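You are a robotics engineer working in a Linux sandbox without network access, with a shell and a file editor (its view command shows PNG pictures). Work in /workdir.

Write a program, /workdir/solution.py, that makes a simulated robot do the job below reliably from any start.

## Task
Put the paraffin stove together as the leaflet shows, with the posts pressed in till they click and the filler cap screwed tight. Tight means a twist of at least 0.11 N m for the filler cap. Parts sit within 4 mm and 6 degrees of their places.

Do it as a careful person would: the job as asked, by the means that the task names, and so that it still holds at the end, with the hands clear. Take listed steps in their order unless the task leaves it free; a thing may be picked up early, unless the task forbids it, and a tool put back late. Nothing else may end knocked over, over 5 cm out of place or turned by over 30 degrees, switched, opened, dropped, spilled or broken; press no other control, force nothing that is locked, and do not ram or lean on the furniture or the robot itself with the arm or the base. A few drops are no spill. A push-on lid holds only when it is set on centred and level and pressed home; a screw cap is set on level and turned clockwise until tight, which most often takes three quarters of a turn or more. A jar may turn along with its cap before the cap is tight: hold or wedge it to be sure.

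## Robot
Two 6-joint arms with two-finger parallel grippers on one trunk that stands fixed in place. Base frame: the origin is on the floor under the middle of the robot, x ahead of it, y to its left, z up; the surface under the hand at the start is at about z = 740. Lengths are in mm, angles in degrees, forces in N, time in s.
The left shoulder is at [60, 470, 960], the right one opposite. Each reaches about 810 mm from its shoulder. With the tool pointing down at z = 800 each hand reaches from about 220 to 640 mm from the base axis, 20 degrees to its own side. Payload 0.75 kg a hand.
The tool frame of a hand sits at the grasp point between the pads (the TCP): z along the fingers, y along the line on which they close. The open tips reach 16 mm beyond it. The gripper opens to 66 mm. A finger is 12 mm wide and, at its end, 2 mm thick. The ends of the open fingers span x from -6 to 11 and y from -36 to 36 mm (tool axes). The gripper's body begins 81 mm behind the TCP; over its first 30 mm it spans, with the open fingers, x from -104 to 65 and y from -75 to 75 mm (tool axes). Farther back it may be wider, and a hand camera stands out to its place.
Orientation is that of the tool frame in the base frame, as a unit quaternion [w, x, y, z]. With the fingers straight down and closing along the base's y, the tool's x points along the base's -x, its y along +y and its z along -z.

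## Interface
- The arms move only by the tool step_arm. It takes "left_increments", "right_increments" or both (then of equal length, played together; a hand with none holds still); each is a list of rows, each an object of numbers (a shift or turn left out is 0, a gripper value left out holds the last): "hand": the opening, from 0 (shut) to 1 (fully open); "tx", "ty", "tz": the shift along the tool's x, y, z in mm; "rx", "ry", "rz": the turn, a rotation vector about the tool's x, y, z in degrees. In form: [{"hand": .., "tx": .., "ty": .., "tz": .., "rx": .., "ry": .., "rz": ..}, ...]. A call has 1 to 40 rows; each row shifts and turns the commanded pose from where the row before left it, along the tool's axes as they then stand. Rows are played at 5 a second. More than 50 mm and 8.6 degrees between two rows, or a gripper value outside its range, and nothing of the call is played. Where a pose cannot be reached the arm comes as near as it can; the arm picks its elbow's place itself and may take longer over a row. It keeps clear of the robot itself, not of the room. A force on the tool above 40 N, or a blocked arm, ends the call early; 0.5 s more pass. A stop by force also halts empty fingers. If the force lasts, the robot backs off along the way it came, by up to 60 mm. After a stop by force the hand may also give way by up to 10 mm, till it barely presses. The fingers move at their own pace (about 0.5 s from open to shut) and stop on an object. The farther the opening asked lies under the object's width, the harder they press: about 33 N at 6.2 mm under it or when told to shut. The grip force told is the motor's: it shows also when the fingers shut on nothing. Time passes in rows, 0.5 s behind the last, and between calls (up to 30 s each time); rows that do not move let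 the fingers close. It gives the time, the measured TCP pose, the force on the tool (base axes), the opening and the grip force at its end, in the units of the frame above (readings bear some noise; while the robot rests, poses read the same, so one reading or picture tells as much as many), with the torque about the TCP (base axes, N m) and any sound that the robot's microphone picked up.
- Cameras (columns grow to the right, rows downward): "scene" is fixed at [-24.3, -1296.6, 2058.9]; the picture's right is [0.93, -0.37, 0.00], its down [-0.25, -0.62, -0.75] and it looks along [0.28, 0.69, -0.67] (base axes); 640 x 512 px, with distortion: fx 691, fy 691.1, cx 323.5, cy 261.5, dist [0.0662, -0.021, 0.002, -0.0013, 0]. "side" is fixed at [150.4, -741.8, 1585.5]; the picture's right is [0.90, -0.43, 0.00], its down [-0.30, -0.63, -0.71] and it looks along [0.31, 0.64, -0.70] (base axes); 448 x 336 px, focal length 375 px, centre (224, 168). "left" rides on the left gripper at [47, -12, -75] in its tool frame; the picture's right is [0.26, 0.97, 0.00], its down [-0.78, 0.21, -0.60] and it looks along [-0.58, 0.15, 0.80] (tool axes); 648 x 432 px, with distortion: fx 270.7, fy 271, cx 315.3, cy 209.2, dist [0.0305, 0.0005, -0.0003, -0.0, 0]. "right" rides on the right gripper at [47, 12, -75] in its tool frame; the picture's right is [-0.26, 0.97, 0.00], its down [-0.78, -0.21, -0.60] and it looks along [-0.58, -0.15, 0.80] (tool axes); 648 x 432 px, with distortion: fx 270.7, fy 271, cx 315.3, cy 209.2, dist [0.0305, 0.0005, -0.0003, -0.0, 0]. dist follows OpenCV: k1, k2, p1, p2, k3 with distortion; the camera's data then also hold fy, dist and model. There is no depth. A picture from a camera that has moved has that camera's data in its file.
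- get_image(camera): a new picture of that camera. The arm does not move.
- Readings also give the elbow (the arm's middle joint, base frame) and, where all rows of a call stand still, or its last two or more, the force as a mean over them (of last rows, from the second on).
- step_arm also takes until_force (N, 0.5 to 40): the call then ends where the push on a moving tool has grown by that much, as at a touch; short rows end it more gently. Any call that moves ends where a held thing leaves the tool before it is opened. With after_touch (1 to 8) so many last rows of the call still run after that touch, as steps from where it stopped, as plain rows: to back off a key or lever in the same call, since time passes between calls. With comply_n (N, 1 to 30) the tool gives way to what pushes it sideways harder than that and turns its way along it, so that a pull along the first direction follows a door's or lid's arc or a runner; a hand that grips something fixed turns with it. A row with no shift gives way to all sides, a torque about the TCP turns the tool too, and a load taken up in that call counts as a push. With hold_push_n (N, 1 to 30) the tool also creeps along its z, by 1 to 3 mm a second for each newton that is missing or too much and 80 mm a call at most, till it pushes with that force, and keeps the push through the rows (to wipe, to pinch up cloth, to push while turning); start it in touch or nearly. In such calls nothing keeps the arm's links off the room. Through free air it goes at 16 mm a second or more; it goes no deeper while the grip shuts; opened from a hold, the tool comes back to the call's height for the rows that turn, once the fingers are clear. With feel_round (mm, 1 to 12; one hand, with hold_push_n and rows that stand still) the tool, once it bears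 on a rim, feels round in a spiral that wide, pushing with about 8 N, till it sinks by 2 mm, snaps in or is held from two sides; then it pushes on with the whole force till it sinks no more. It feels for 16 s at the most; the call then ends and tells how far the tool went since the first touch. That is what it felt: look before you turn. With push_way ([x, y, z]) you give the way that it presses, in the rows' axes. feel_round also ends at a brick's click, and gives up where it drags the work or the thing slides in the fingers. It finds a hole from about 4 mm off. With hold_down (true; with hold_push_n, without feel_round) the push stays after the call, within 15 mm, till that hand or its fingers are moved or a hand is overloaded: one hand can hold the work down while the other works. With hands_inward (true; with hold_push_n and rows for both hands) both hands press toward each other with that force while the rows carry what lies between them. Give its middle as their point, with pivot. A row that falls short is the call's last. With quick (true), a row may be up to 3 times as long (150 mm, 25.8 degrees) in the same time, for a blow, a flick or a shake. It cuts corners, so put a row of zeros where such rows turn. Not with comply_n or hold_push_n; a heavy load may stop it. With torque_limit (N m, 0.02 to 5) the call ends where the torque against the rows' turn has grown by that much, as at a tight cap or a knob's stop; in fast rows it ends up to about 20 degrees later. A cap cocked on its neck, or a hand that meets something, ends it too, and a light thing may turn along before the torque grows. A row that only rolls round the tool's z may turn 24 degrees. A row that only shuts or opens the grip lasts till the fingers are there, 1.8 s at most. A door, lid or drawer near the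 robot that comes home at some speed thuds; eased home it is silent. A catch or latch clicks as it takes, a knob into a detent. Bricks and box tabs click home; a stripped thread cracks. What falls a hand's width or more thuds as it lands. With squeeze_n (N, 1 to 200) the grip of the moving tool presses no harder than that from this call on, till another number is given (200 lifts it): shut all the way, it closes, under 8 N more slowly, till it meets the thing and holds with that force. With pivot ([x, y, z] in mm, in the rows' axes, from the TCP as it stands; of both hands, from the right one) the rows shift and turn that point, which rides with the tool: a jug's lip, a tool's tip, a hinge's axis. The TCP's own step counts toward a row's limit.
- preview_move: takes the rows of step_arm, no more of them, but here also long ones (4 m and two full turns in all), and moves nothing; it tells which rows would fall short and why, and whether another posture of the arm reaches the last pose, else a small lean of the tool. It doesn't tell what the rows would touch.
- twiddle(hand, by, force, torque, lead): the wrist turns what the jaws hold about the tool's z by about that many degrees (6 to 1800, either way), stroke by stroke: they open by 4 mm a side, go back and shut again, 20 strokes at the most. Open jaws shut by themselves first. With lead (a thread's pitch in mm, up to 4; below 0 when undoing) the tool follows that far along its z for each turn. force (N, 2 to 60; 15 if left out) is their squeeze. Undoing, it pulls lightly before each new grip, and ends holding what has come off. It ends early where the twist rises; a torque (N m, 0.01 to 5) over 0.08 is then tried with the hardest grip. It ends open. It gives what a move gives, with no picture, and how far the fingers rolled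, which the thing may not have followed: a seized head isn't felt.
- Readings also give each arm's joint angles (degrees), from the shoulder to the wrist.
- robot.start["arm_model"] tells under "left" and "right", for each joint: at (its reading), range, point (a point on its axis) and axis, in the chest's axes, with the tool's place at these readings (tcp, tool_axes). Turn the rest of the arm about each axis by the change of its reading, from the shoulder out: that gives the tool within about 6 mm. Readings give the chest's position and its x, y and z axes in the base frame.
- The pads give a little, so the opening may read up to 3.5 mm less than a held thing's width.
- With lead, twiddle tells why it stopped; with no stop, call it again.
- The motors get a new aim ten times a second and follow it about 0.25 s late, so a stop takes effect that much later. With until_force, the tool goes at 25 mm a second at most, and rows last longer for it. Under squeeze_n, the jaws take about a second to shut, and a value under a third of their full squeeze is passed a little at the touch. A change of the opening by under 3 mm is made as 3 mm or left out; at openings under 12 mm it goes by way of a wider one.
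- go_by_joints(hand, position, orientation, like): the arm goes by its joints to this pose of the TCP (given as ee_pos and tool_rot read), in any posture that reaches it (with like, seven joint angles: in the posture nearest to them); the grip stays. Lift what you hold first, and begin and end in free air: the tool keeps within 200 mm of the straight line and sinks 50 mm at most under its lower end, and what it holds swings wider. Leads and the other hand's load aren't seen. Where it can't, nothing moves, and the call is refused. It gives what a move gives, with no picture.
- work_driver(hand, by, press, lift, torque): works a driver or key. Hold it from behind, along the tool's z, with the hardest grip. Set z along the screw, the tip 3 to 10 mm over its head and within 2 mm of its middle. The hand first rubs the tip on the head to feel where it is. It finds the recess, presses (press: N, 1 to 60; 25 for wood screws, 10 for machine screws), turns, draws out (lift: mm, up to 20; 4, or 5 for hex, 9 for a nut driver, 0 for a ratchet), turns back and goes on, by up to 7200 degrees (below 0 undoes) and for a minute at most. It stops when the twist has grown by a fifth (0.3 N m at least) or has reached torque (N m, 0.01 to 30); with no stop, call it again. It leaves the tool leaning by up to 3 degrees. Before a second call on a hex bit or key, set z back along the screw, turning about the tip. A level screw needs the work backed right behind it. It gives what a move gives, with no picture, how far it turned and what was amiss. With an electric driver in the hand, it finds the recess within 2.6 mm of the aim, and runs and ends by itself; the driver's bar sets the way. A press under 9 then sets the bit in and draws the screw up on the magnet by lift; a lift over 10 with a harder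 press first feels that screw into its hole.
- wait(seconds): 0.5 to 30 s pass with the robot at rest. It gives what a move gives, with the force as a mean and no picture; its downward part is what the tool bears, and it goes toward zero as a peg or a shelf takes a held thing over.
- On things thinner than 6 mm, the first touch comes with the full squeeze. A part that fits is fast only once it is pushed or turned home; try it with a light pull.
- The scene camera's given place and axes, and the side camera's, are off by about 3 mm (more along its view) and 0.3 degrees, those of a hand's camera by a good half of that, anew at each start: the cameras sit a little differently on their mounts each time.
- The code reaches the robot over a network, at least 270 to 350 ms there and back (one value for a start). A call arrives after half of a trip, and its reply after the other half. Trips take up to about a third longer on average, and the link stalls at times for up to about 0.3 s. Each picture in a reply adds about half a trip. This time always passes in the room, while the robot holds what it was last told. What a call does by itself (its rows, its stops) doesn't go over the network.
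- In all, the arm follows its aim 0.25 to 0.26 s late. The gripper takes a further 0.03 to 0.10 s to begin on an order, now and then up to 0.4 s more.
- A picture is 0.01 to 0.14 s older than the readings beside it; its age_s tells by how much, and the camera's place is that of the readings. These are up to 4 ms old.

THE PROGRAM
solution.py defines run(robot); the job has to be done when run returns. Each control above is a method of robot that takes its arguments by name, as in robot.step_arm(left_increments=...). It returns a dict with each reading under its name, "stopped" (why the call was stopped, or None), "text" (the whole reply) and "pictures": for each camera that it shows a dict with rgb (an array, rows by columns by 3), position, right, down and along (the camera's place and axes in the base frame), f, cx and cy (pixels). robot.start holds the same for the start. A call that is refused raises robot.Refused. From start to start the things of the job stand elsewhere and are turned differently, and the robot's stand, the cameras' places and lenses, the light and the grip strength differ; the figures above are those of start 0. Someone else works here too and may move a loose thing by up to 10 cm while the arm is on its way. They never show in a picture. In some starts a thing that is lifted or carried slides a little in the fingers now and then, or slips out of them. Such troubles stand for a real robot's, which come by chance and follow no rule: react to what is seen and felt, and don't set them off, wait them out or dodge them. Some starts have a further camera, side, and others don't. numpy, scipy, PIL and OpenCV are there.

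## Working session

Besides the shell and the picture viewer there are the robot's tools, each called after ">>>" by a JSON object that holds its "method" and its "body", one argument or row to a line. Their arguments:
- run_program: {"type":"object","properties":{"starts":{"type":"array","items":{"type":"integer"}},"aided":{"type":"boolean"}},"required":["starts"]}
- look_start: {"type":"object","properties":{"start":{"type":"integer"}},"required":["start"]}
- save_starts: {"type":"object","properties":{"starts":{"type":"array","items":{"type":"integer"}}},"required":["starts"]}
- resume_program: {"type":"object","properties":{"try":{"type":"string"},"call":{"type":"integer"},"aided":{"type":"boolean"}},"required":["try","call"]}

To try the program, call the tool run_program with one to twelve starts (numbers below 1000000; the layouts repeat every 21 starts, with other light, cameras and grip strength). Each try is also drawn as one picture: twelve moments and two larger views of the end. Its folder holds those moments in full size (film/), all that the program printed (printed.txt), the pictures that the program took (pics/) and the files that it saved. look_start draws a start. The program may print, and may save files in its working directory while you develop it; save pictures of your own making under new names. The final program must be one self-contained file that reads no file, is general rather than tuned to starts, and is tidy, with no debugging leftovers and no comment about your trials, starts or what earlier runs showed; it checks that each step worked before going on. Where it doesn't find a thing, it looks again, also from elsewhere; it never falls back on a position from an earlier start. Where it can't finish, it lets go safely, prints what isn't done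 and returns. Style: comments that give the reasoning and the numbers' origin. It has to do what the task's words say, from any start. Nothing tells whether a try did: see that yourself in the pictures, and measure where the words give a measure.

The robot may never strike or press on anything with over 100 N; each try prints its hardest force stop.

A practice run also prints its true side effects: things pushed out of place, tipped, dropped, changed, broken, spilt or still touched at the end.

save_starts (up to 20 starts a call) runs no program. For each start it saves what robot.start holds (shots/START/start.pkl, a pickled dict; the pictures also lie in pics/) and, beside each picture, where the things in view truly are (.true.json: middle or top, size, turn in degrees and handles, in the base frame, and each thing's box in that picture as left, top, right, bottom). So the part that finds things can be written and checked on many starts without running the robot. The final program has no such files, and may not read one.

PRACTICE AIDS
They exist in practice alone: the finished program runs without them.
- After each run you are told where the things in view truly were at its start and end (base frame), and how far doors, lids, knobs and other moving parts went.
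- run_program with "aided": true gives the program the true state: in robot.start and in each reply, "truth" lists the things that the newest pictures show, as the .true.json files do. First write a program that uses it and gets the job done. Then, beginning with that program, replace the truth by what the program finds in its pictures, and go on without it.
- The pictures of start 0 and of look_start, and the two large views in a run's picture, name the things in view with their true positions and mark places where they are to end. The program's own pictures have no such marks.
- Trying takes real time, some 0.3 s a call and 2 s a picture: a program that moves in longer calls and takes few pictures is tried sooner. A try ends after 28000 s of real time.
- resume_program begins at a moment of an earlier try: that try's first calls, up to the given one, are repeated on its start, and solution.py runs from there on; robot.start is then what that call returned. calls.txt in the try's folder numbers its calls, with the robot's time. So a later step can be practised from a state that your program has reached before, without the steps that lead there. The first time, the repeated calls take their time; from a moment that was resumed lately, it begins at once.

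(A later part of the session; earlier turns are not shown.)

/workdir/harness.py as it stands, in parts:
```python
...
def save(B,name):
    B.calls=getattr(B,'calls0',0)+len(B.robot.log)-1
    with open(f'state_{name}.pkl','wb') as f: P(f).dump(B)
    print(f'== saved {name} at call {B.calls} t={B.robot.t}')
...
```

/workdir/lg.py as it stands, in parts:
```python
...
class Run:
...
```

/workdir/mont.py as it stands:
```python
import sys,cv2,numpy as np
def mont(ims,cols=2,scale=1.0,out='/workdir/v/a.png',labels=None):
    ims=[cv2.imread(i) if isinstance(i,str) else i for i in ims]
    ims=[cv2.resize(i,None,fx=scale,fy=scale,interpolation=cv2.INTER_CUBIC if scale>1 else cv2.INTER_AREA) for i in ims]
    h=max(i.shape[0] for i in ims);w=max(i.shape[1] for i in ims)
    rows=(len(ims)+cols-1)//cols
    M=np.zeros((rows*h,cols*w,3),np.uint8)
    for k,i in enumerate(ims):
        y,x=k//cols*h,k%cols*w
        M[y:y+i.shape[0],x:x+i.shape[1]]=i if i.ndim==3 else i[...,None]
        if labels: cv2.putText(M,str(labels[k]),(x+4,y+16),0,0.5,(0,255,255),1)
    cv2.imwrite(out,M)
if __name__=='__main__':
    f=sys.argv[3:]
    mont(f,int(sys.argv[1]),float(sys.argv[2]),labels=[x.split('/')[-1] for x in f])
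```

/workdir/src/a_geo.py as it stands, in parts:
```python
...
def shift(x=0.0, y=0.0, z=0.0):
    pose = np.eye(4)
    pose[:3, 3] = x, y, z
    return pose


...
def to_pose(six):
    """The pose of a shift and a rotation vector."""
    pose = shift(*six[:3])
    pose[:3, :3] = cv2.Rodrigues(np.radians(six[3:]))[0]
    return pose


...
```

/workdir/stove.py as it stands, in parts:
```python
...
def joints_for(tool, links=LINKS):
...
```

>>> {"method": "run_program", "body": {
  "starts": [0],
  "aided": true
}}

```text
start 0: the program ran to its end; ended at 659 s after 325 calls; force stops 0; side effects: none; picture: runs/019_start0/film.png
truly, at the start (base frame, mm): stove tank middle [494.0, 38.0, 790.0], turned -94.0 degrees; wick middle [569.0, 321.0, 803.0], turned -96.0 degrees; wick middle [565.0, 287.0, 803.0], turned -96.0 degrees; wick middle [562.0, 253.0, 803.0], turned -96.0 degrees; wick middle [559.0, 219.0, 803.0], turned -96.0 degrees; wick middle [604.0, 317.0, 803.0], turned -96.0 degrees; wick middle [601.0, 283.0, 803.0], turned -96.0 degrees; wick middle [598.0, 249.0, 803.0], turned -96.0 degrees; wick middle [594.0, 216.0, 803.0], turned -96.0 degrees; narrow sleeve middle [385.0, -161.0, 780.0], turned -94.0 degrees; wide sleeve middle [548.0, -320.0, 780.0], turned -76.0 degrees; heat jacket middle [544.0, -176.0, 780.0], turned -90.0 degrees; flame spreader middle [292.0, -81.0, 752.0], turned -85.0 degrees; drip plate middle [366.0, 308.0, 748.0], turned -89.0 degrees; pot support middle [359.0, -334.0, 756.0], turned -92.0 degrees; post middle [622.0, 465.0, 814.0], turned -95.0 degrees
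truly, at the end (base frame, mm): stove tank middle [494.0, 39.0, 790.0], turned -94.0 degrees; wick middle [530.0, 51.0, 803.0], turned -81.0 degrees; wick middle [510.0, 73.0, 803.0], turned -87.0 degrees; wick middle [481.0, 75.0, 803.0], turned -47.0 degrees; wick middle [460.0, 56.0, 803.0], turned -170.0 degrees; wick middle [458.0, 27.0, 803.0], turned -80.0 degrees; wick middle [477.0, 5.0, 803.0], turned -76.0 degrees; wick middle [506.0, 3.0, 803.0], turned -58.0 degrees; wick middle [528.0, 22.0, 803.0], turned -92.0 degrees; narrow sleeve middle [385.0, -161.0, 780.0], turned -94.0 degrees; wide sleeve middle [548.0, -320.0, 780.0], turned -76.0 degrees; heat jacket middle [544.0, -176.0, 780.0], turned -90.0 degrees; flame spreader middle [292.0, -81.0, 752.0], turned -85.0 degrees; drip plate middle [366.0, 308.0, 748.0], turned -89.0 degrees; pot support middle [359.0, -334.0, 756.0], turned -92.0 degrees; post middle [622.0, 465.0, 814.0], turned -95.0 degrees
, 0.59] [499.99  38.09  -3.75]
  lower 0.1,-0.4,5.5 -0.1,0.5,3.3 0.7,0.5,2.0 1.4,-0.2,1.9/4 0.3,-0.5,0.5/3 -0.6,-0.0,-2.0/3 -0.2,-0.3,-3.0/4 -0.1,-0.6,-3.7/6 -0.1,-0.5,-4.7/7 z 90.3 tilt 1.5 [ 5.  -1.7  0. ]
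  [235] !! step_arm None ['heard: thud']
check wick [ 0.04 -0.03 -0.48  0.07  0.08  0.  ] [0.5, 0.55]
plan wick 12.6 32.0 [ -4.  52.  64. -41.  58.  83.] [-43.  46.  68. -22.  39.  28.]
confirm [0.36, 0.45]
grasp [ 1.68 -3.57  1.42] opening 6.7
held wick [-3.03 -0.   -0.71 -0.09  1.05 -0.06] [0.49, 0.66, 0.39, 0.59] [500.03  38.1   -3.75]
  lower 1.3,-0.7,3.3 0.2,0.7,2.1 0.9,-0.1,2.7 0.7,0.2,1.9 0.5,0.1,0.9/2 0.7,-0.2,-0.4/3 0.1,-0.1,-2.2/3 -0.2,0.7,-4.8/3 -0.7,0.1,-28.2 -0.4,0.4,-48.6 -0.1,0.4,-60.5 z 34.5 tilt 0.9 [ 2.5 -0.5  3. ]
check wick [ 0.02 -0.02 -0.37  0.05  0.04  0.  ] [0.49, 0.56]
plan wick 12.7 32.0 [ -7.  53.  63. -40.  56.  79.] [-43.  52.  57. -20.  43.  26.]
confirm [0.41, 0.42]
grasp [0.84 0.38 0.36] opening 6.4
held wick [-2.78 -0.04 -0.51  0.15 -0.1  -0.12] [0.48, 0.79, 0.39, 0.67] [500.    38.14  -3.72]
  lower 1.5,0.3,5.3 -0.0,0.2,2.8 0.1,-0.3,2.1 0.8,0.1,1.1/2 0.4,-0.1,-0.3/3 0.1,-0.2,-2.3/3 -0.0,-0.1,-3.9/4 0.3,-0.7,-3.5/7 z 91.5 tilt 1.3 [ 2.9 -2.2 -0.3]
check wick [ 0.   -0.01 -0.49  0.03  0.01  0.  ] [0.5, 0.57]
plan wick 13.1 32.0 [-11.  53.  62. -40.  54.  74.] [-45.  55.  50.  -3.  44.  -6.]
confirm [0.5, 0.46]
grasp [ 0.48 -0.33 -0.94] opening 6.4
held wick [-1.96  0.08 -0.32  0.14  0.47 -0.12] [0.49, 0.82, 0.43, 0.73] [499.98  38.19  -3.76]
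  lower -0.4,-0.8,4.4 -0.6,-1.7,4.1 -1.5,-1.4,0.5 0.4,1.0,-0.0 1.0,0.2,0.4/3 1.0,0.3,-0.2/3 0.9,0.4,-2.2/3 0.8,0.5,-4.1/4 -0.5,-0.3,-26.6 -0.3,-0.0,-46.5/2 -0.1,0.1,-61.5 z 33.5 tilt 0.5 [0.6 0.5 2.3]
check wick [-0.01  0.   -0.61 -0.02 -0.03  0.  ] [0.48, 0.59]
plan wick 12.6 32.0 [-24.  48.  72.   1.  30. -12.] [-45.  58.  46.  12.  49. -34.]
confirm [0.73, 0.44]
grasp [-1.29 -0.35 -1.44] opening 6.7
held wick [-2.29  0.06 -0.92  0.03  0.82 -0.07] [0.48, 0.84, 0.44, 0.7] [500.07  38.33  -3.73]
  lower 0.4,0.4,3.1 -0.5,-0.4,1.2 -0.8,-1.0,0.1/2 -0.6,-1.0,0.3/3 0.0,-1.2,0.8/4 -0.4,0.2,-2.3 0.2,0.3,-2.3/4 1.0,-0.3,-1.6/7 z 93.4 tilt 0.4 [ 3.5 -5.   0.9]
  [323] !! step_arm None ['heard: thud']
check wick [ 0.01 -0.03 -0.74  0.06  0.02  0.  ] [0.49, 0.5]
== saved wicks at call 325 t=658.7
plan narrow sleeve -20.5 44.0 [ 55.  64.  54. -27.  97. 141.] [49. 54. 54. -3. 30.  7.]
TROUBLE there is no way to handle the narrow sleeve
== saved end at call 325 t=658.7
real 673s cpu 33s calls 326
```

```bash
cd /workdir && head -62 runs/019_start0/printed.txt | cut -c1-260
```

```text
tank [500.  37.  -5.]; filler cap [282.  31.  -0.]; drip plate [374. 307.   1.]; wick rack [589. 267. 174.]; post rack [628. 432.  -5.]; narrow sleeve [ 392. -161.   -0.]; wide sleeve [ 554. -319.    0.]; heat jacket [ 550. -175.    0.]; flame spreader [299. -
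plan filler cap 5.2 0.0 [-62.  54.  72.  -4.  56.   4.] [-49.  59.  50.  -5.  73. -39.]
confirm [0.0, 0.35]
grasp [ 0.25 -0.6   1.18] opening 32.2
hold tank [ 32.  61.  58.  46.  36. -69.] 0.04485038651932882 [-6.  -5.6 12.2]
held filler cap [ 0.55 -0.1  -1.24  0.1  -0.28 -0.  ] [0.34, 0.64] [499.71  36.83  -4.52]
  lower 0.3,-0.1,4.5 -0.1,0.4,1.9 -0.7,0.7,-1.6 -0.5,-0.0,-2.6 -0.3,-0.3,-5.0/2 -0.0,-0.3,-6.5/8 z 6.0 tilt 0.5 [-1.3  4.7 11. ]
0 0.04 0.03 32.2 [-0.26 -0.06  5.35] [-6.  -5.6 12.2]
1 -0.04 0.07 32.3 [ 0.42  0.12 28.3 ] [-6.  -5.6 12.2]
2 0.0 0.05 31.6 [-0.33  0.9  23.72] [-6.  -5.6 12.2]
3 0.02 0.03 32.5 [-0.56 -0.18 27.29] [-6.  -5.6 12.2]
4 0.02 0.04 32.1 [ 0.79  0.73 24.72] [-6.  -5.6 12.2]
5 0.02 0.09 32.3 [-0.87 -0.08 26.36] [-6.  -5.6 12.2]
6 -0.02 0.03 32.3 [ 0.8   0.61 26.23] [-6.  -5.6 12.2]
7 0.0 0.03 32.1 [-1.33  1.12 24.84] [-6.  -5.6 12.2]
8 -0.02 0.06 32.5 [-0.17  0.24 26.22] [-6.  -5.6 12.2]
9 0.04 0.06 32.1 [-0.27  0.06 26.58] [-6.  -5.6 12.2]
10 0.01 0.01 32.5 [-0.31 -0.07 22.59] [-6.  -5.6 12.2]
11 -0.06 0.01 32.1 [-0.25  1.05 23.71] [-6.  -5.6 12.2]
12 0.03 0.01 32.5 [-0.87 -0.17 24.06] [-6.  -5.6 12.2]
13 0.0 0.05 32.2 [-0.81  0.31 23.08] [-6.  -5.6 12.2]
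14 0.01 0.04 32.3 [ 0.61 -0.22 22.92] [-6.  -5.6 12.2]
15 -0.01 0.04 32.3 [ 0.6  -0.01 23.22] [-6.  -5.6 12.2]
16 0.02 0.04 32.2 [-0.79 -0.09 22.98] [-6.  -5.6 12.2]
17 0.01 0.16 32.2 [-0.61  0.1  22.2 ] [-6.  -5.6 12.2]
  [138] !! step_arm stopped in row 3 (left hand): the torque grew by the amount asked; the commanded pose is now the measured one ['stopped in row 3 (left hand): the torque grew by the amount asked; the commanded pose is now the measured one']
18 0.01 -0.24 32.2 [-0.09 -0.16 21.91] [-6.  -5.6 12.2]
== saved tight at call 138 t=324.5
check filler cap [-0.07 -0.33  0.19  0.4  -1.    0.  ] [0.39, 0.69]
== saved cap at call 142 t=330.2
plan wick 10.6 32.0 [ -6.  43.  81. -43.  42.  72.] [-39.  52.  56.  -8.  41.   3.]
confirm [0.53, 0.47]
grasp [ 0.87 -6.41 -6.45] opening 6.7
held wick [-1.59 -0.09  1.5  -0.75  0.43  0.51] [0.52, 0.8, 0.46, 0.71] [500.13  37.38  -4.03]
  lower 1.0,2.4,5.8 -0.0,0.4,5.9 -0.3,-0.3,5.8 -0.4,-0.4,6.2 0.9,-1.3,6.7 0.5,-0.8,4.1 -0.7,0.9,-0.0 0.1,-0.7,-8.9 -0.6,0.2,-29.3 -0.3,-0.0,-49.5 -0.1,0.9,-61.0 z 34.0 tilt 0.8 [ 2.  -0.4  1.9]
check wick [-0.07  0.06 -0.45 -0.11 -0.12  0.  ] [0.51, 0.61]
plan wick 10.7 32.0 [-10.  43.  80. -42.  40.  68.] [-39.  46.  67.  -8.  36.   4.]
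confirm [0.48, 0.57]
grasp [ 3.28 -3.16  1.11] opening 6.6
held wick [-0.75  0.05  2.21 -0.17  0.65  0.13] [0.51, 0.82, 0.45, 0.71] [500.65  37.43  -3.93]
  lower 0.4,0.1,6.1 -0.5,-0.3,4.7 -0.3,-0.3,3.7 0.9,-0.9,4.6 -0.0,-0.2,1.4 0.4,-0.2,1.3/2 -0.2,0.3,-1.1/3 1.1,-0.4,-1.0/5 1.0,-0.1,-2.5/6 z 92.5 tilt 1.3 [ 2.3 -2.4  0.1]
check wick [-0.02  0.01 -0.63 -0.01 -0.04  0.  ] [0.51, 0.56]
plan wick 10.8 32.0 [-15.  43.  81. -38.  36.  58.] [-47.  45.  69.  22.  43. -54.]
confirm [0.54, 0.55]
grasp [-0.47  0.24  0.21] opening 6.6
held wick [-0.49 -0.02  1.1   0.06 -0.21 -0.13] [0.51, 0.77, 0.43, 0.74] [500.71  37.43  -3.9 ]
  lower 0.9,-1.1,9.7 -0.8,-0.1,5.9 -0.8,-0.2,4.4 -0.3,-1.1,4.8 1.0,-0.8,3.6 -0.7,0.7,1.5 2.3,-2.8,6.8 -1.3,1.7,-2.5 -1.4,1.6,-2.8/2 -1.0,1.3,-3.7/4 -0.8,1.2,-4.1/6 -1.5,0.7,-27.7/2 0.5,0.9,-45.3/5 -0.3,1.6,-63.2/3 z 31.8 tilt 1.3 [ 1.9 -2.6  2.5]
check wick [-0.02 -0.   -0.59  0.02 -0.01  0.  ] [0.5, 0.82]
plan wick 12.9 32.0 [-26.  42.  82.   2.  25. -13.] [-34.  53.  55. -38.  65.  79.]
confirm [0.51, 0.53]
grasp [-1.41  0.97 -1.14] opening 6.6
held wick [-2.17  0.25 -0.8   0.23  0.29 -0.39] [0.52, 0.69, 0.38, 0.59] [499.99  38.09  -3.75]
  lower 0.1,-0.4,5.5 -0.1,0.5,3.3 0.7,0.5,2.0 1.4,-0.2,1.9/4 0.3,-0.5,0.5/3 -0.6,-0.0,-2.0/3 -0.2,-0.3,-3.0/4 -0.1,-0.6,-3.7/6 -0.1,-0.5,-4.7/7 z 90.3 tilt 1.5 [ 5.  -1.7  0. ]
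  [235] !! step_arm None ['heard: thud']
check wick [ 0.04 -0.03 -0.48  0.07  0.08  0.  ] [0.5, 0.55]
plan wick 12.6 32.0 [ -4.  52.  64. -41.  58.  83.] [-43.  46.  68. -22.  39.  28.]
confirm [0.36, 0.45]
grasp [ 1.68 -3.57  1.42] opening 6.7
held wick [-3.03 -0.   -0.71 -0.09  1.05 -0.06] [0.49, 0.66, 0.39, 0.59] [500.03  38.1   -3.75]
  lower 1.3,-0.7,3.3 0.2,0.7,2.1 0.9,-0.1,2.7 0.7,0.2,1.9 0.5,0.1,0.9/2 0.7,-0.2,-0.4/3 0.1,-0.1,-2.2/3 -0.2,0.7,-4.8/3 -0.7,0.1,-28.2 -0.4,0.4,-48.6 -0.1,0.4,-60.5 z 34.5 tilt 0.9 [ 2.5 -0.5  3. ]
check wick [ 0.02 -0.02 -0.37  0.05  0.04  0.  ] [0.49, 0.56]
plan wick 12.7 32.0 [ -7.  53.  63. -40.  56.  79.] [-43.  52.  57. -20.  43.  26.]
```

```bash
cd /workdir && cat plot.py | head -30; cat > t33.py <<'E'
from lg import *
import sys
from scipy.spatial.transform import Rotation as Ro
R=Run(sys.argv[1]); L=R.log
def rd(r,n='left'):
    w,x,y,z=r[n+'_tool_rot']; T=S.shift(*r[n+'_ee_pos']); T[:3,:3]=Ro.from_quat([x,y,z,w]).as_matrix(); return T
base=S.shift(60,470,960.2)
class A: drag=np.zeros((2,6))
cmd=None; out=[]
for i,(n,kw,r) in enumerate(L):
    if n=='go_by_joints' and kw['hand']=='left':
        w,x,y,z=kw['orientation']; cmd=S.shift(*kw['position']); cmd[:3,:3]=Ro.from_quat([x,y,z,w]).as_matrix()
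    if n=='step_arm' and 'left_increments' in kw:
        qs=[]; mx=0
        for row in kw['left_increments']:
            s=np.array([row.get(k,0) for k in('tx','ty','tz','rx','ry','rz')]); mx+=S.norm(s[:3]); cmd=cmd@S.to_pose(s); qs.append(S.joints_for(S.inv(base)@cmd))
        q=S.joints_for(S.inv(base)@rd(r))
        if r['stopped']: cmd=rd(r); continue
        relaxed=len(qs)>3 and np.abs(qs[-2]-qs[-3]).max()<1e-6
        if relaxed:
            way=np.sign(qs[-2]-qs[-1]); res=q-qs[-2]-S.Arm.lag(A,q,way); out.append([i,len(qs),mx,*res,*way])
out=np.array(out); np.save('v/res.npy',out)
for o in out[int(sys.argv[2]):int(sys.argv[3])]: print(int(o[0]),int(o[1]),int(o[2]),o[3:9],''.join('+' if w>0 else '-' for w in o[9:]))
E
python3 t33.py 019 0 75
```

```text
import cv2,numpy as np
COL=[(255,0,0),(0,0,255),(0,150,0),(0,140,255),(160,0,160),(150,150,0),(90,90,90),(0,0,0)]
def panel(series,title='',W=900,H=200):
    im=np.full((H,W,3),255,np.uint8)
    X=np.concatenate([s[0] for s in series]);Y=np.concatenate([s[1] for s in series])
    x0,x1,y0,y1=np.nanmin(X),np.nanmax(X)+1e-9,np.nanmin(Y),np.nanmax(Y)+1e-9
    fx=lambda x:int(50+(x-x0)/(x1-x0)*(W-60)); fy=lambda y:int(H-18-(y-y0)/(y1-y0)*(H-34))
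    for y in np.linspace(y0,y1,5): cv2.line(im,(50,fy(y)),(W,fy(y)),(225,)*3); cv2.putText(im,f'{y:.2f}',(0,fy(y)+4),0,.38,(0,0,0))
    for x in np.linspace(x0,x1,8)[:-1]: cv2.putText(im,f'{x:.1f}',(fx(x),H-3),0,.38,(0,0,0))
    for k,s in enumerate(series):
        p=[(fx(x),fy(y)) for x,y in zip(s[0],s[1]) if np.isfinite(y)]
        if len(s)<3: cv2.polylines(im,[np.int32(p)],False,COL[k%8],1,cv2.LINE_AA)
        for u in p: cv2.circle(im,u,2,COL[k%8],-1)
    cv2.putText(im,title,(55,12),0,.45,(0,0,0)); return im
3 16 269 [-0.05 -0.03 -0.01  0.1  -0.01 -0.38] -+-++-
5 6 43 [-0.08  0.1  -0.    0.02 -0.11 -0.02] +-+---
7 10 74 [ 0.   -0.08 -0.01 -0.11 -0.07 -0.07] ++-+++
9 12 52 [ 0.02  0.04 -0.07 -0.08  0.03  0.06] +-+---
11 21 152 [-0.18  0.02  0.01  0.03 -0.07 -0.29] +++-++
13 26 132 [-0.04 -0.06  0.07  0.33 -0.01  0.1 ] -+--+-
15 16 99 [-0.14 -0.04  0.   -0.24 -0.28 -0.02] ++--++
17 17 297 [-0.16 -0.01  0.05  0.16 -0.09 -0.12] +-++++
40 15 176 [ 0.15 -0.   -0.04 -0.25 -0.1   0.17] -+--+-
42 16 190 [-0.25 -0.03  0.03  0.   -0.08  0.01] +-+++-
44 15 245 [ 0.16 -0.23  0.33 -0.21 -0.24  0.2 ] ++-+++
46 11 159 [ 0.14 -0.2  -0.04 -0.19  0.04  0.09] -+-++-
48 21 398 [ 0.07 -0.18  0.05  0.06  0.13 -0.11] -+++-+
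50 7 81 [-0.1   0.08 -0.07 -0.09  0.2   0.02] +++--+
52 9 75 [ 0.06  0.07  0.02 -0.05 -0.31 -0.11] +---++
56 36 517 [-0.2  -0.07  0.13 -0.05 -0.02 -0.11] -++--+
68 12 34 [-0.05  0.   -0.22 -0.   -0.08 -0.04] ---++-
72 12 30 [ 0.04  0.27  0.12 -0.15  0.03  0.02] -+++--
76 12 22 [-0.04 -0.02  0.25 -0.06 -0.14 -0.06] --++--
80 12 28 [ 0.04  0.24  0.19  0.02 -0.03 -0.06] ++++--
84 12 21 [-0.02 -0.01  0.23 -0.22 -0.33  0.17] --+---
88 12 21 [-0.02  0.12 -0.2   0.06 -0.36  0.08] ++-+--
92 12 27 [ 0.    0.03  0.37 -0.27 -0.09  0.06] -++---
96 12 14 [-0.04 -0.62  0.34  0.03 -0.33 -0.08] --++--
100 12 21 [-0.03  0.22  0.06 -0.17  0.2   0.18] +++---
104 12 28 [ 0.07  0.15  0.1  -0.03 -0.03 -0.05] ++++--
108 12 20 [-0.01 -0.21  0.56 -0.05 -0.53 -0.08] +-++--
112 12 21 [-0.15  0.01 -0.12  0.04 -0.32 -0.18] -+-+--
116 12 22 [-0.04 -0.23  0.49 -0.15 -0.43  0.19] +-++--
120 12 21 [ 0.02  0.2  -0.57 -0.31  0.04  0.03] ++----
124 12 22 [ 0.05 -0.21  0.18 -0.25 -0.29  0.3 ] +-+---
128 12 24 [-0.01  0.04  0.04 -0.11  0.13 -0.13] +++---
132 12 44 [-0.13 -0.15  0.37 -0.15 -0.12 -0.11] +-+---
136 12 9 [-0.04 -0.97  0.43  0.04 -0.13  0.06] +-++--
140 6 72 [-0.04 -1.09 -0.82  0.    0.11 -1.37] ---++-
143 27 439 [ 0.43 -2.17  2.23 -2.19 -0.84  0.76] +++--+
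145 8 77 [ 0.3  -2.17  2.71 -1.95 -0.99  0.55] -+++-+
146 4 21 [ 0.27 -2.2   1.78 -2.21 -0.52  0.75] -+--+-
148 9 78 [ 0.21 -2.04  1.97 -1.87 -0.94  0.27] ----+-
150 20 413 [ 0.1  -1.61  0.52  0.04 -0.39 -1.13] -++--+
166 8 75 [-0.03 -1.55  0.38  0.51 -0.22 -1.56] ----++
168 16 330 [ 0.31 -2.23  2.1  -2.09 -0.95  0.58] +++--+
170 7 77 [ 0.13 -1.9   1.61 -2.02 -0.74  0.42] -+----
171 4 19 [ 0.24 -1.95  1.69 -2.19 -0.55  0.68] ++--+-
173 9 77 [-0.01 -1.94  1.51 -1.43 -0.62 -0.01] ---++-
174 18 375 [ 0.1  -1.57  0.19  0.13 -0.09 -1.06] -+++-+
188 8 81 [-0.01 -1.48  0.39  0.22 -0.17 -1.41] ----++
190 17 335 [ 0.27 -1.91  1.29 -1.52 -0.53 -0.09] +++--+
192 7 73 [ 0.09 -1.74  1.44 -1.34 -0.67 -0.3 ] -+---+
193 4 25 [ 0.08 -1.82  1.33 -1.84 -0.57  0.41] ---+++
195 9 79 [ 0.08 -1.89  1.44 -1.41 -0.77 -0.14] ---++-
196 20 345 [ 0.01 -1.41 -0.38  0.4   0.74 -1.31] -+++--
215 8 82 [-0.02 -0.9  -0.69  0.21  0.69 -1.06] ----++
217 12 236 [-0.16 -1.74  0.69  0.3  -0.17 -1.48] ++++--
219 7 73 [-0.03 -1.66  0.6   0.13  0.18 -1.11] ++---+
221 9 81 [-0.08 -1.62  0.6  -0.35 -0.06 -1.36] ----++
222 27 353 [ 0.14 -1.67  0.2  -0.74 -0.25 -0.55] -++--+
236 8 76 [ 0.01 -1.65  0.71 -0.74 -0.77 -0.55] ---++-
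238 21 443 [ 0.57 -2.1   2.17 -1.75 -0.72  0.59] +++--+
240 7 78 [ 0.4  -2.13  2.18 -1.89 -0.67  0.58] -+-+--
241 4 21 [ 0.38 -2.21  2.08 -1.97 -0.58  0.55] -+--+-
243 9 83 [ 0.33 -2.32  2.51 -1.79 -0.84  0.55] ----+-
244 22 487 [ 0.04 -1.41  0.09 -0.07 -0.42 -0.93] -++--+
260 8 88 [-0.08 -1.37  0.49  0.58 -0.85 -1.53] ---++-
262 18 396 [ 0.45 -2.13  2.08 -1.93 -0.92  0.53] +++--+
264 7 76 [ 0.5  -1.88  1.75 -1.85 -0.82  0.61] ++-+--
266 9 84 [ 0.2  -2.    1.84 -1.51 -0.78  0.58] ----+-
267 21 473 [ 0.17 -1.42  0.03  0.24 -0.27 -0.96] -+++-+
280 8 90 [ 0.05 -1.37 -0.01  0.11 -0.29 -1.07] ----+-
282 20 442 [ 0.13 -1.98  1.93 -1.56 -0.97  0.37] -+++-+
284 7 77 [ 0.4  -2.13  2.11 -1.77 -1.12  0.5 ] ++-+--
286 9 88 [ 0.2  -2.14  2.15 -1.42 -0.89  0.15] ----+-
287 19 430 [ 0.24 -1.31 -0.09  0.49 -0.16 -1.06] +++---
303 8 97 [-0.05 -1.07 -0.33  0.49  0.25 -1.43] ---+++
305 15 333 [-0.14 -1.8   0.88  0.05 -0.48 -0.88] -++---
```

```bash
cd /workdir && cat > t34.py <<'E'
from lg import *
import sys
from scipy.spatial.transform import Rotation as Ro
R=Run(sys.argv[1]); L=R.log; H=sys.argv[4] if len(sys.argv)>4 else 'left'
def rd(r,n=H):
    w,x,y,z=r[n+'_tool_rot']; T=S.shift(*r[n+'_ee_pos']); T[:3,:3]=Ro.from_quat([x,y,z,w]).as_matrix(); return T
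base=S.shift(60,470 if H=='left' else -470,960.2)
cmd=rd(L[0][2]); pq=pc=np.zeros(6); pT=pC=np.eye(4)
for i,(n,kw,r) in enumerate(L):
    if n=='go_by_joints' and kw['hand']==H:
        w,x,y,z=kw['orientation']; cmd=S.shift(*kw['position']); cmd[:3,:3]=Ro.from_quat([x,y,z,w]).as_matrix()
    if n=='step_arm' and H+'_increments' in kw:
        for row in kw[H+'_increments']:
            cmd=cmd@S.to_pose(np.array([row.get(k,0) for k in('tx','ty','tz','rx','ry','rz')]))
        q=S.joints_for(S.inv(base)@rd(r)); c=S.joints_for(S.inv(base)@cmd)
        if r['stopped']: cmd=rd(r)
        if int(sys.argv[2])<=i<int(sys.argv[3]): print(i,len(kw[H+'_increments']),'dc',(c-pc)[[0,1,2,4]],'dq',(q-pq)[[0,1,2,4]],'C',(cmd-pC)[:3,3].round(1),'T',(rd(r)-pT)[:3,3].round(1),r[H+'_ft_force'])
        pq,pc,pT,pC=q,c,rd(r),cmd
E
python3 t34.py 019 199 215;python3 t34.py 019 225 236; python3 t34.py 019 247 258; python3 -c "
from lg import *
R=Run('019'); print(R.log[200][2]['text']); print(R.log[235][2].keys())"
```

```text
199 5 dc [-0.29 -0.94  1.46 -0.87] dq [-0.28 -0.05  1.   -0.83] C [-3.3  0.8  1.5] T [-1.4  0.1 -4.1] [3.9, -2.7, -0.7]
200 2 dc [-0.58 -0.46  1.27 -0.48] dq [-0.58  0.02  0.99 -0.5 ] C [-5.4 -0.8 -2.5] T [-5.5 -2.3 -5.8] [3.9, -4.0, 1.0]
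201 2 dc [ 0.02 -0.1   0.66 -0.51] dq [-0.02 -0.04  0.76 -0.51] C [-0.6  1.  -2.5] T [-1.3  1.  -3.8] [4.5, -4.4, -1.4]
202 2 dc [ 0.13  0.21  0.13 -0.33] dq [-0.   -0.08  0.46 -0.55] C [ 1.2  0.6 -2.5] T [-0.2  0.1 -1.4] [3.2, -4.7, 0.6]
203 2 dc [ 0.07  0.2   0.15 -0.35] dq [ 0.03 -0.03  0.03 -0.25] C [ 0.8  0.2 -2.5] T [ 0.4 -0.5  0.4] [1.8, -2.9, 0.5]
204 2 dc [ 0.09  0.04  0.42 -0.46] dq [ 0.   -0.01  0.4  -0.51] C [ 0.3  0.9 -2.5] T [ 0.8  0.7 -1.3] [2.8, -3.6, 1.1]
205 2 dc [-0.02 -0.17  0.38 -0.18] dq [ 0.03 -0.11  0.48 -0.12] C [-0.7  0.7 -0.5] T [-1.2  1.3 -2. ] [3.1, -4.4, -0.6]
206 2 dc [ 0.    0.18 -1.28  0.02] dq [ 0.06  0.04 -0.95  0.16] C [ 3.7 -4.   6.6] T [ 2.3 -2.7  5.2] [-0.9, 1.8, -1.1]
207 2 dc [ 0.03 -0.43  2.3  -0.72] dq [-0.04 -0.12  1.91 -1.05] C [-4.8  5.9 -9.6] T [-2.9  4.  -9.2] [4.3, -4.1, 1.5]
208 2 dc [ 0.    0.15  0.24 -0.35] dq [ 0.04 -0.05  0.14 -0.18] C [ 0.1  0.1 -2.5] T [ 0.   0.1 -0.2] [3.1, -3.8, 1.1]
209 2 dc [ 0.    0.15  0.24 -0.35] dq [ 0.02 -0.02  0.26 -0.41] C [ 0.1  0.1 -2.5] T [ 0.2  0.  -0.9] [3.5, -4.6, 0.7]
210 2 dc [ 0.    0.15  0.24 -0.35] dq [ 0.03 -0.07  0.24 -0.35] C [ 0.1  0.1 -2.5] T [ 0.1  0.1 -0.4] [2.6, -2.8, 0.8]
211 6 dc [ 0.02  3.6   1.76 -2.74] dq [-0.01  1.64  1.87 -2.97] C [ -0.9   2.2 -42.2] T [  0.2   0.4 -23.3] [0.2, -0.5, 4.1]
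212 6 dc [ 0.01  1.53  1.44 -2.6 ] dq [ 0.04  1.51  1.05 -2.27] C [  0.1   1.  -19.8] T [  2.    0.6 -17.4] [1.7, -0.8, 5.4]
213 5 dc [ 0.    1.31  0.96 -1.96] dq [ 0.01  1.41  1.19 -2.18] C [  0.    0.8 -15.5] T [ -0.1   0.9 -17.7] [1.9, -2.6, 2.5]
214 2 dc [-0.18 -0.95 -2.19  1.24] dq [-0.06  0.1  -1.21  1.04] C [ 8.1 -6.1 22.5] T [ 4.6 -0.6  6.4] [-2.1, 3.1, -0.5]
225 5 dc [ 0.2  -1.54  2.88 -1.99] dq [ 0.03 -0.44  2.53 -1.95] C [-1.2  2.9  0.2] T [-1.3  1.5 -9. ] [5.7, -3.9, 0.8]
226 2 dc [ 0.02 -0.53  1.41 -0.74] dq [ 0.03 -0.28  1.5  -0.81] C [-1.8  1.4 -2.5] T [-2.   1.4 -5.1] [5.8, -3.7, 0.3]
227 2 dc [ 0.03  0.04  0.41 -0.37] dq [ 0.08 -0.05  0.5  -0.31] C [ 0.1  0.3 -2.5] T [-0.1  0.9 -2.1] [6.2, -4.1, -0.3]
228 2 dc [-0.22  0.18  0.17 -0.31] dq [ 0.02 -0.09  0.44 -0.57] C [-1.1 -1.8 -2.5] T [ 0.5  0.1 -1.4] [5.2, -3.5, -0.3]
229 2 dc [-0.07  0.06  0.38 -0.41] dq [-0.05 -0.06  0.14 -0.34] C [-0.4 -0.5 -2.5] T [ 0.3 -0.5 -0.1] [5.1, -2.9, -0.1]
230 2 dc [-0.05 -0.21  0.47 -0.25] dq [-0.04  0.07  0.16 -0.04] C [-1.   0.1 -0.5] T [-0.8 -0.3 -1.4] [5.0, -3.1, 0.1]
231 2 dc [ 0.02  0.02  0.45 -0.39] dq [-0.   -0.11  0.68 -0.45] C [-0.1  0.3 -2.5] T [-0.8  0.5 -2.5] [4.4, -1.7, -0.5]
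232 2 dc [ 0.    0.12  0.28 -0.33] dq [-0.05  0.01  0.15 -0.28] C [ 0.1 -0.1 -2.5] T [ 0.1 -0.3 -1. ] [4.7, -2.6, 1.0]
233 2 dc [ 0.    0.12  0.28 -0.33] dq [ 0.02 -0.14  0.44 -0.45] C [ 0.1 -0.1 -2.5] T [ 0.   0.  -0.7] [3.2, -2.5, 1.0]
234 2 dc [ 0.    0.12  0.27 -0.33] dq [-0.01  0.05  0.1  -0.09] C [ 0.1 -0.1 -2.5] T [-0.1  0.  -1. ] [5.0, -1.7, 0.0]
235 2 dc [ 0.16  0.54 -0.47 -0.24] dq [ 0.03  0.06 -0.08 -0.45] C [ 3.2 -0.4 -2.3] T [ 1.7 -1.   0.4] [1.5, -1.6, 0.9]
247 4 dc [ 0.41 -1.93  4.29 -4.18] dq [ 0.17 -0.58  3.13 -3.41] C [-1.2  4.7 -1.2] T [-1.   2.3 -8.9] [4.6, -3.2, -0.3]
248 2 dc [-0.11 -0.45  1.26 -0.8 ] dq [-0.   -0.44  1.25 -0.92] C [-2.6  1.4 -2.6] T [-1.8  1.6 -2.2] [3.5, -3.9, 0.1]
249 2 dc [-0.03 -0.2   0.43 -0.24] dq [ 0.04 -0.17  0.5  -0.2 ] C [-1.   0.6 -0.5] T [-0.8  1.3 -1.2] [4.7, -3.6, -0.6]
250 2 dc [-0.06  0.2   0.16 -0.36] dq [-0.06 -0.11  0.19 -0.45] C [-0.  -0.5 -2.5] T [ 0.3 -0.4  0.5] [4.2, -3.6, -0.2]
251 2 dc [-0.05 -0.09  0.25 -0.17] dq [ 0.01 -0.02  0.2  -0.16] C [-0.7  0.1 -0.5] T [-0.2  0.3 -0.8] [4.2, -3.3, -0.2]
252 2 dc [-0.05  0.09  0.35 -0.43] dq [-0.02 -0.06  0.34 -0.4 ] C [-0.4 -0.1 -2.5] T [-0.3  0.1 -1. ] [4.0, -2.9, 0.0]
253 2 dc [-0.04  0.1   0.32 -0.42] dq [-0.04 -0.01  0.36 -0.56] C [-0.3 -0.  -2.5] T [ 0.  -0.1 -1.4] [3.8, -3.3, -0.5]
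254 2 dc [-0.03  0.04  0.42 -0.46] dq [-0.03 -0.01  0.36 -0.34] C [-0.4  0.2 -2.5] T [-0.6  0.2 -1.7] [3.0, -2.5, 0.3]
255 2 dc [ 0.    0.16  0.23 -0.38] dq [ 0.06  0.01  0.5  -0.5 ] C [ 0.1  0.  -2.5] T [-0.1  0.9 -2.6] [4.5, -2.7, 0.6]
256 6 dc [ 0.02  3.78  1.68 -2.95] dq [-0.13  1.86  1.38 -2.82] C [ -0.5   1.6 -44.6] T [  0.2  -1.  -23.3] [0.7, -0.3, 1.4]
257 6 dc [ 0.    1.57  1.37 -2.83] dq [ 0.07  1.39  1.9  -3.44] C [  0.4   0.7 -20. ] T [  0.6   0.9 -20.4] [1.4, -1.1, 2.0]
t: 441.2
left_ee_pos: [483.6, 86.1, 945.9]
left_tool_rot: [0.25, 0.048, 0.966, -0.039]
left_ft_force: [3.9, -4.0, 1.0]
left_wrist_torque: [0.06, 0.06, 0.02]
left_opening: 6.6
left_grasp_force: 29.4
left_joint angles: [48.0, 29.3, 0.0, 74.7, -21.0, 53.6, 51.4]
left_elbow: [193.2, 322.0, 1193.0]
right_ee_pos: [398.3, -74.3, 992.6]
right_tool_rot: [0.268, -0.379, 0.876, 0.132]
right_ft_force: [0.7, 0.3, 0.5]
right_wrist_torque: [0.0, 0.02, -0.01]
right_opening: 65.9
right_grasp_force: 0.1
right_joint angles: [49.4, 11.6, 0.0, 94.8, 0.3, 38.8, 2.4]
right_elbow: [137.2, -380.0, 1242.0]
left joints allow a turn about the tool's z of: [220.0, -120.0]
chest position: [-0.0, 0.1, 960.2]
chest axes: [[1.0, 0.0, 0.0], [0.0, 1.0, 0.0], [0.0, 0.0, 1.0]]
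dict_keys(['stopped', 'text', 't', 'left_ee_pos', 'left_tool_rot', 'left_ft_force', 'left_wrist_torque', 'left_opening', 'left_grasp_force', 'left_joint angles', 'left_elbow', 'right_ee_pos', 'right_tool_rot', 'right_ft_force', 'right_wrist_torque', 'right_opening', 'right_grasp_force', 'right_joint angles', 'right_elbow', "left joints allow a turn about the tool's z of", 'chest position', 'chest axes', 'heard', 'truth', 'pictures'])
```

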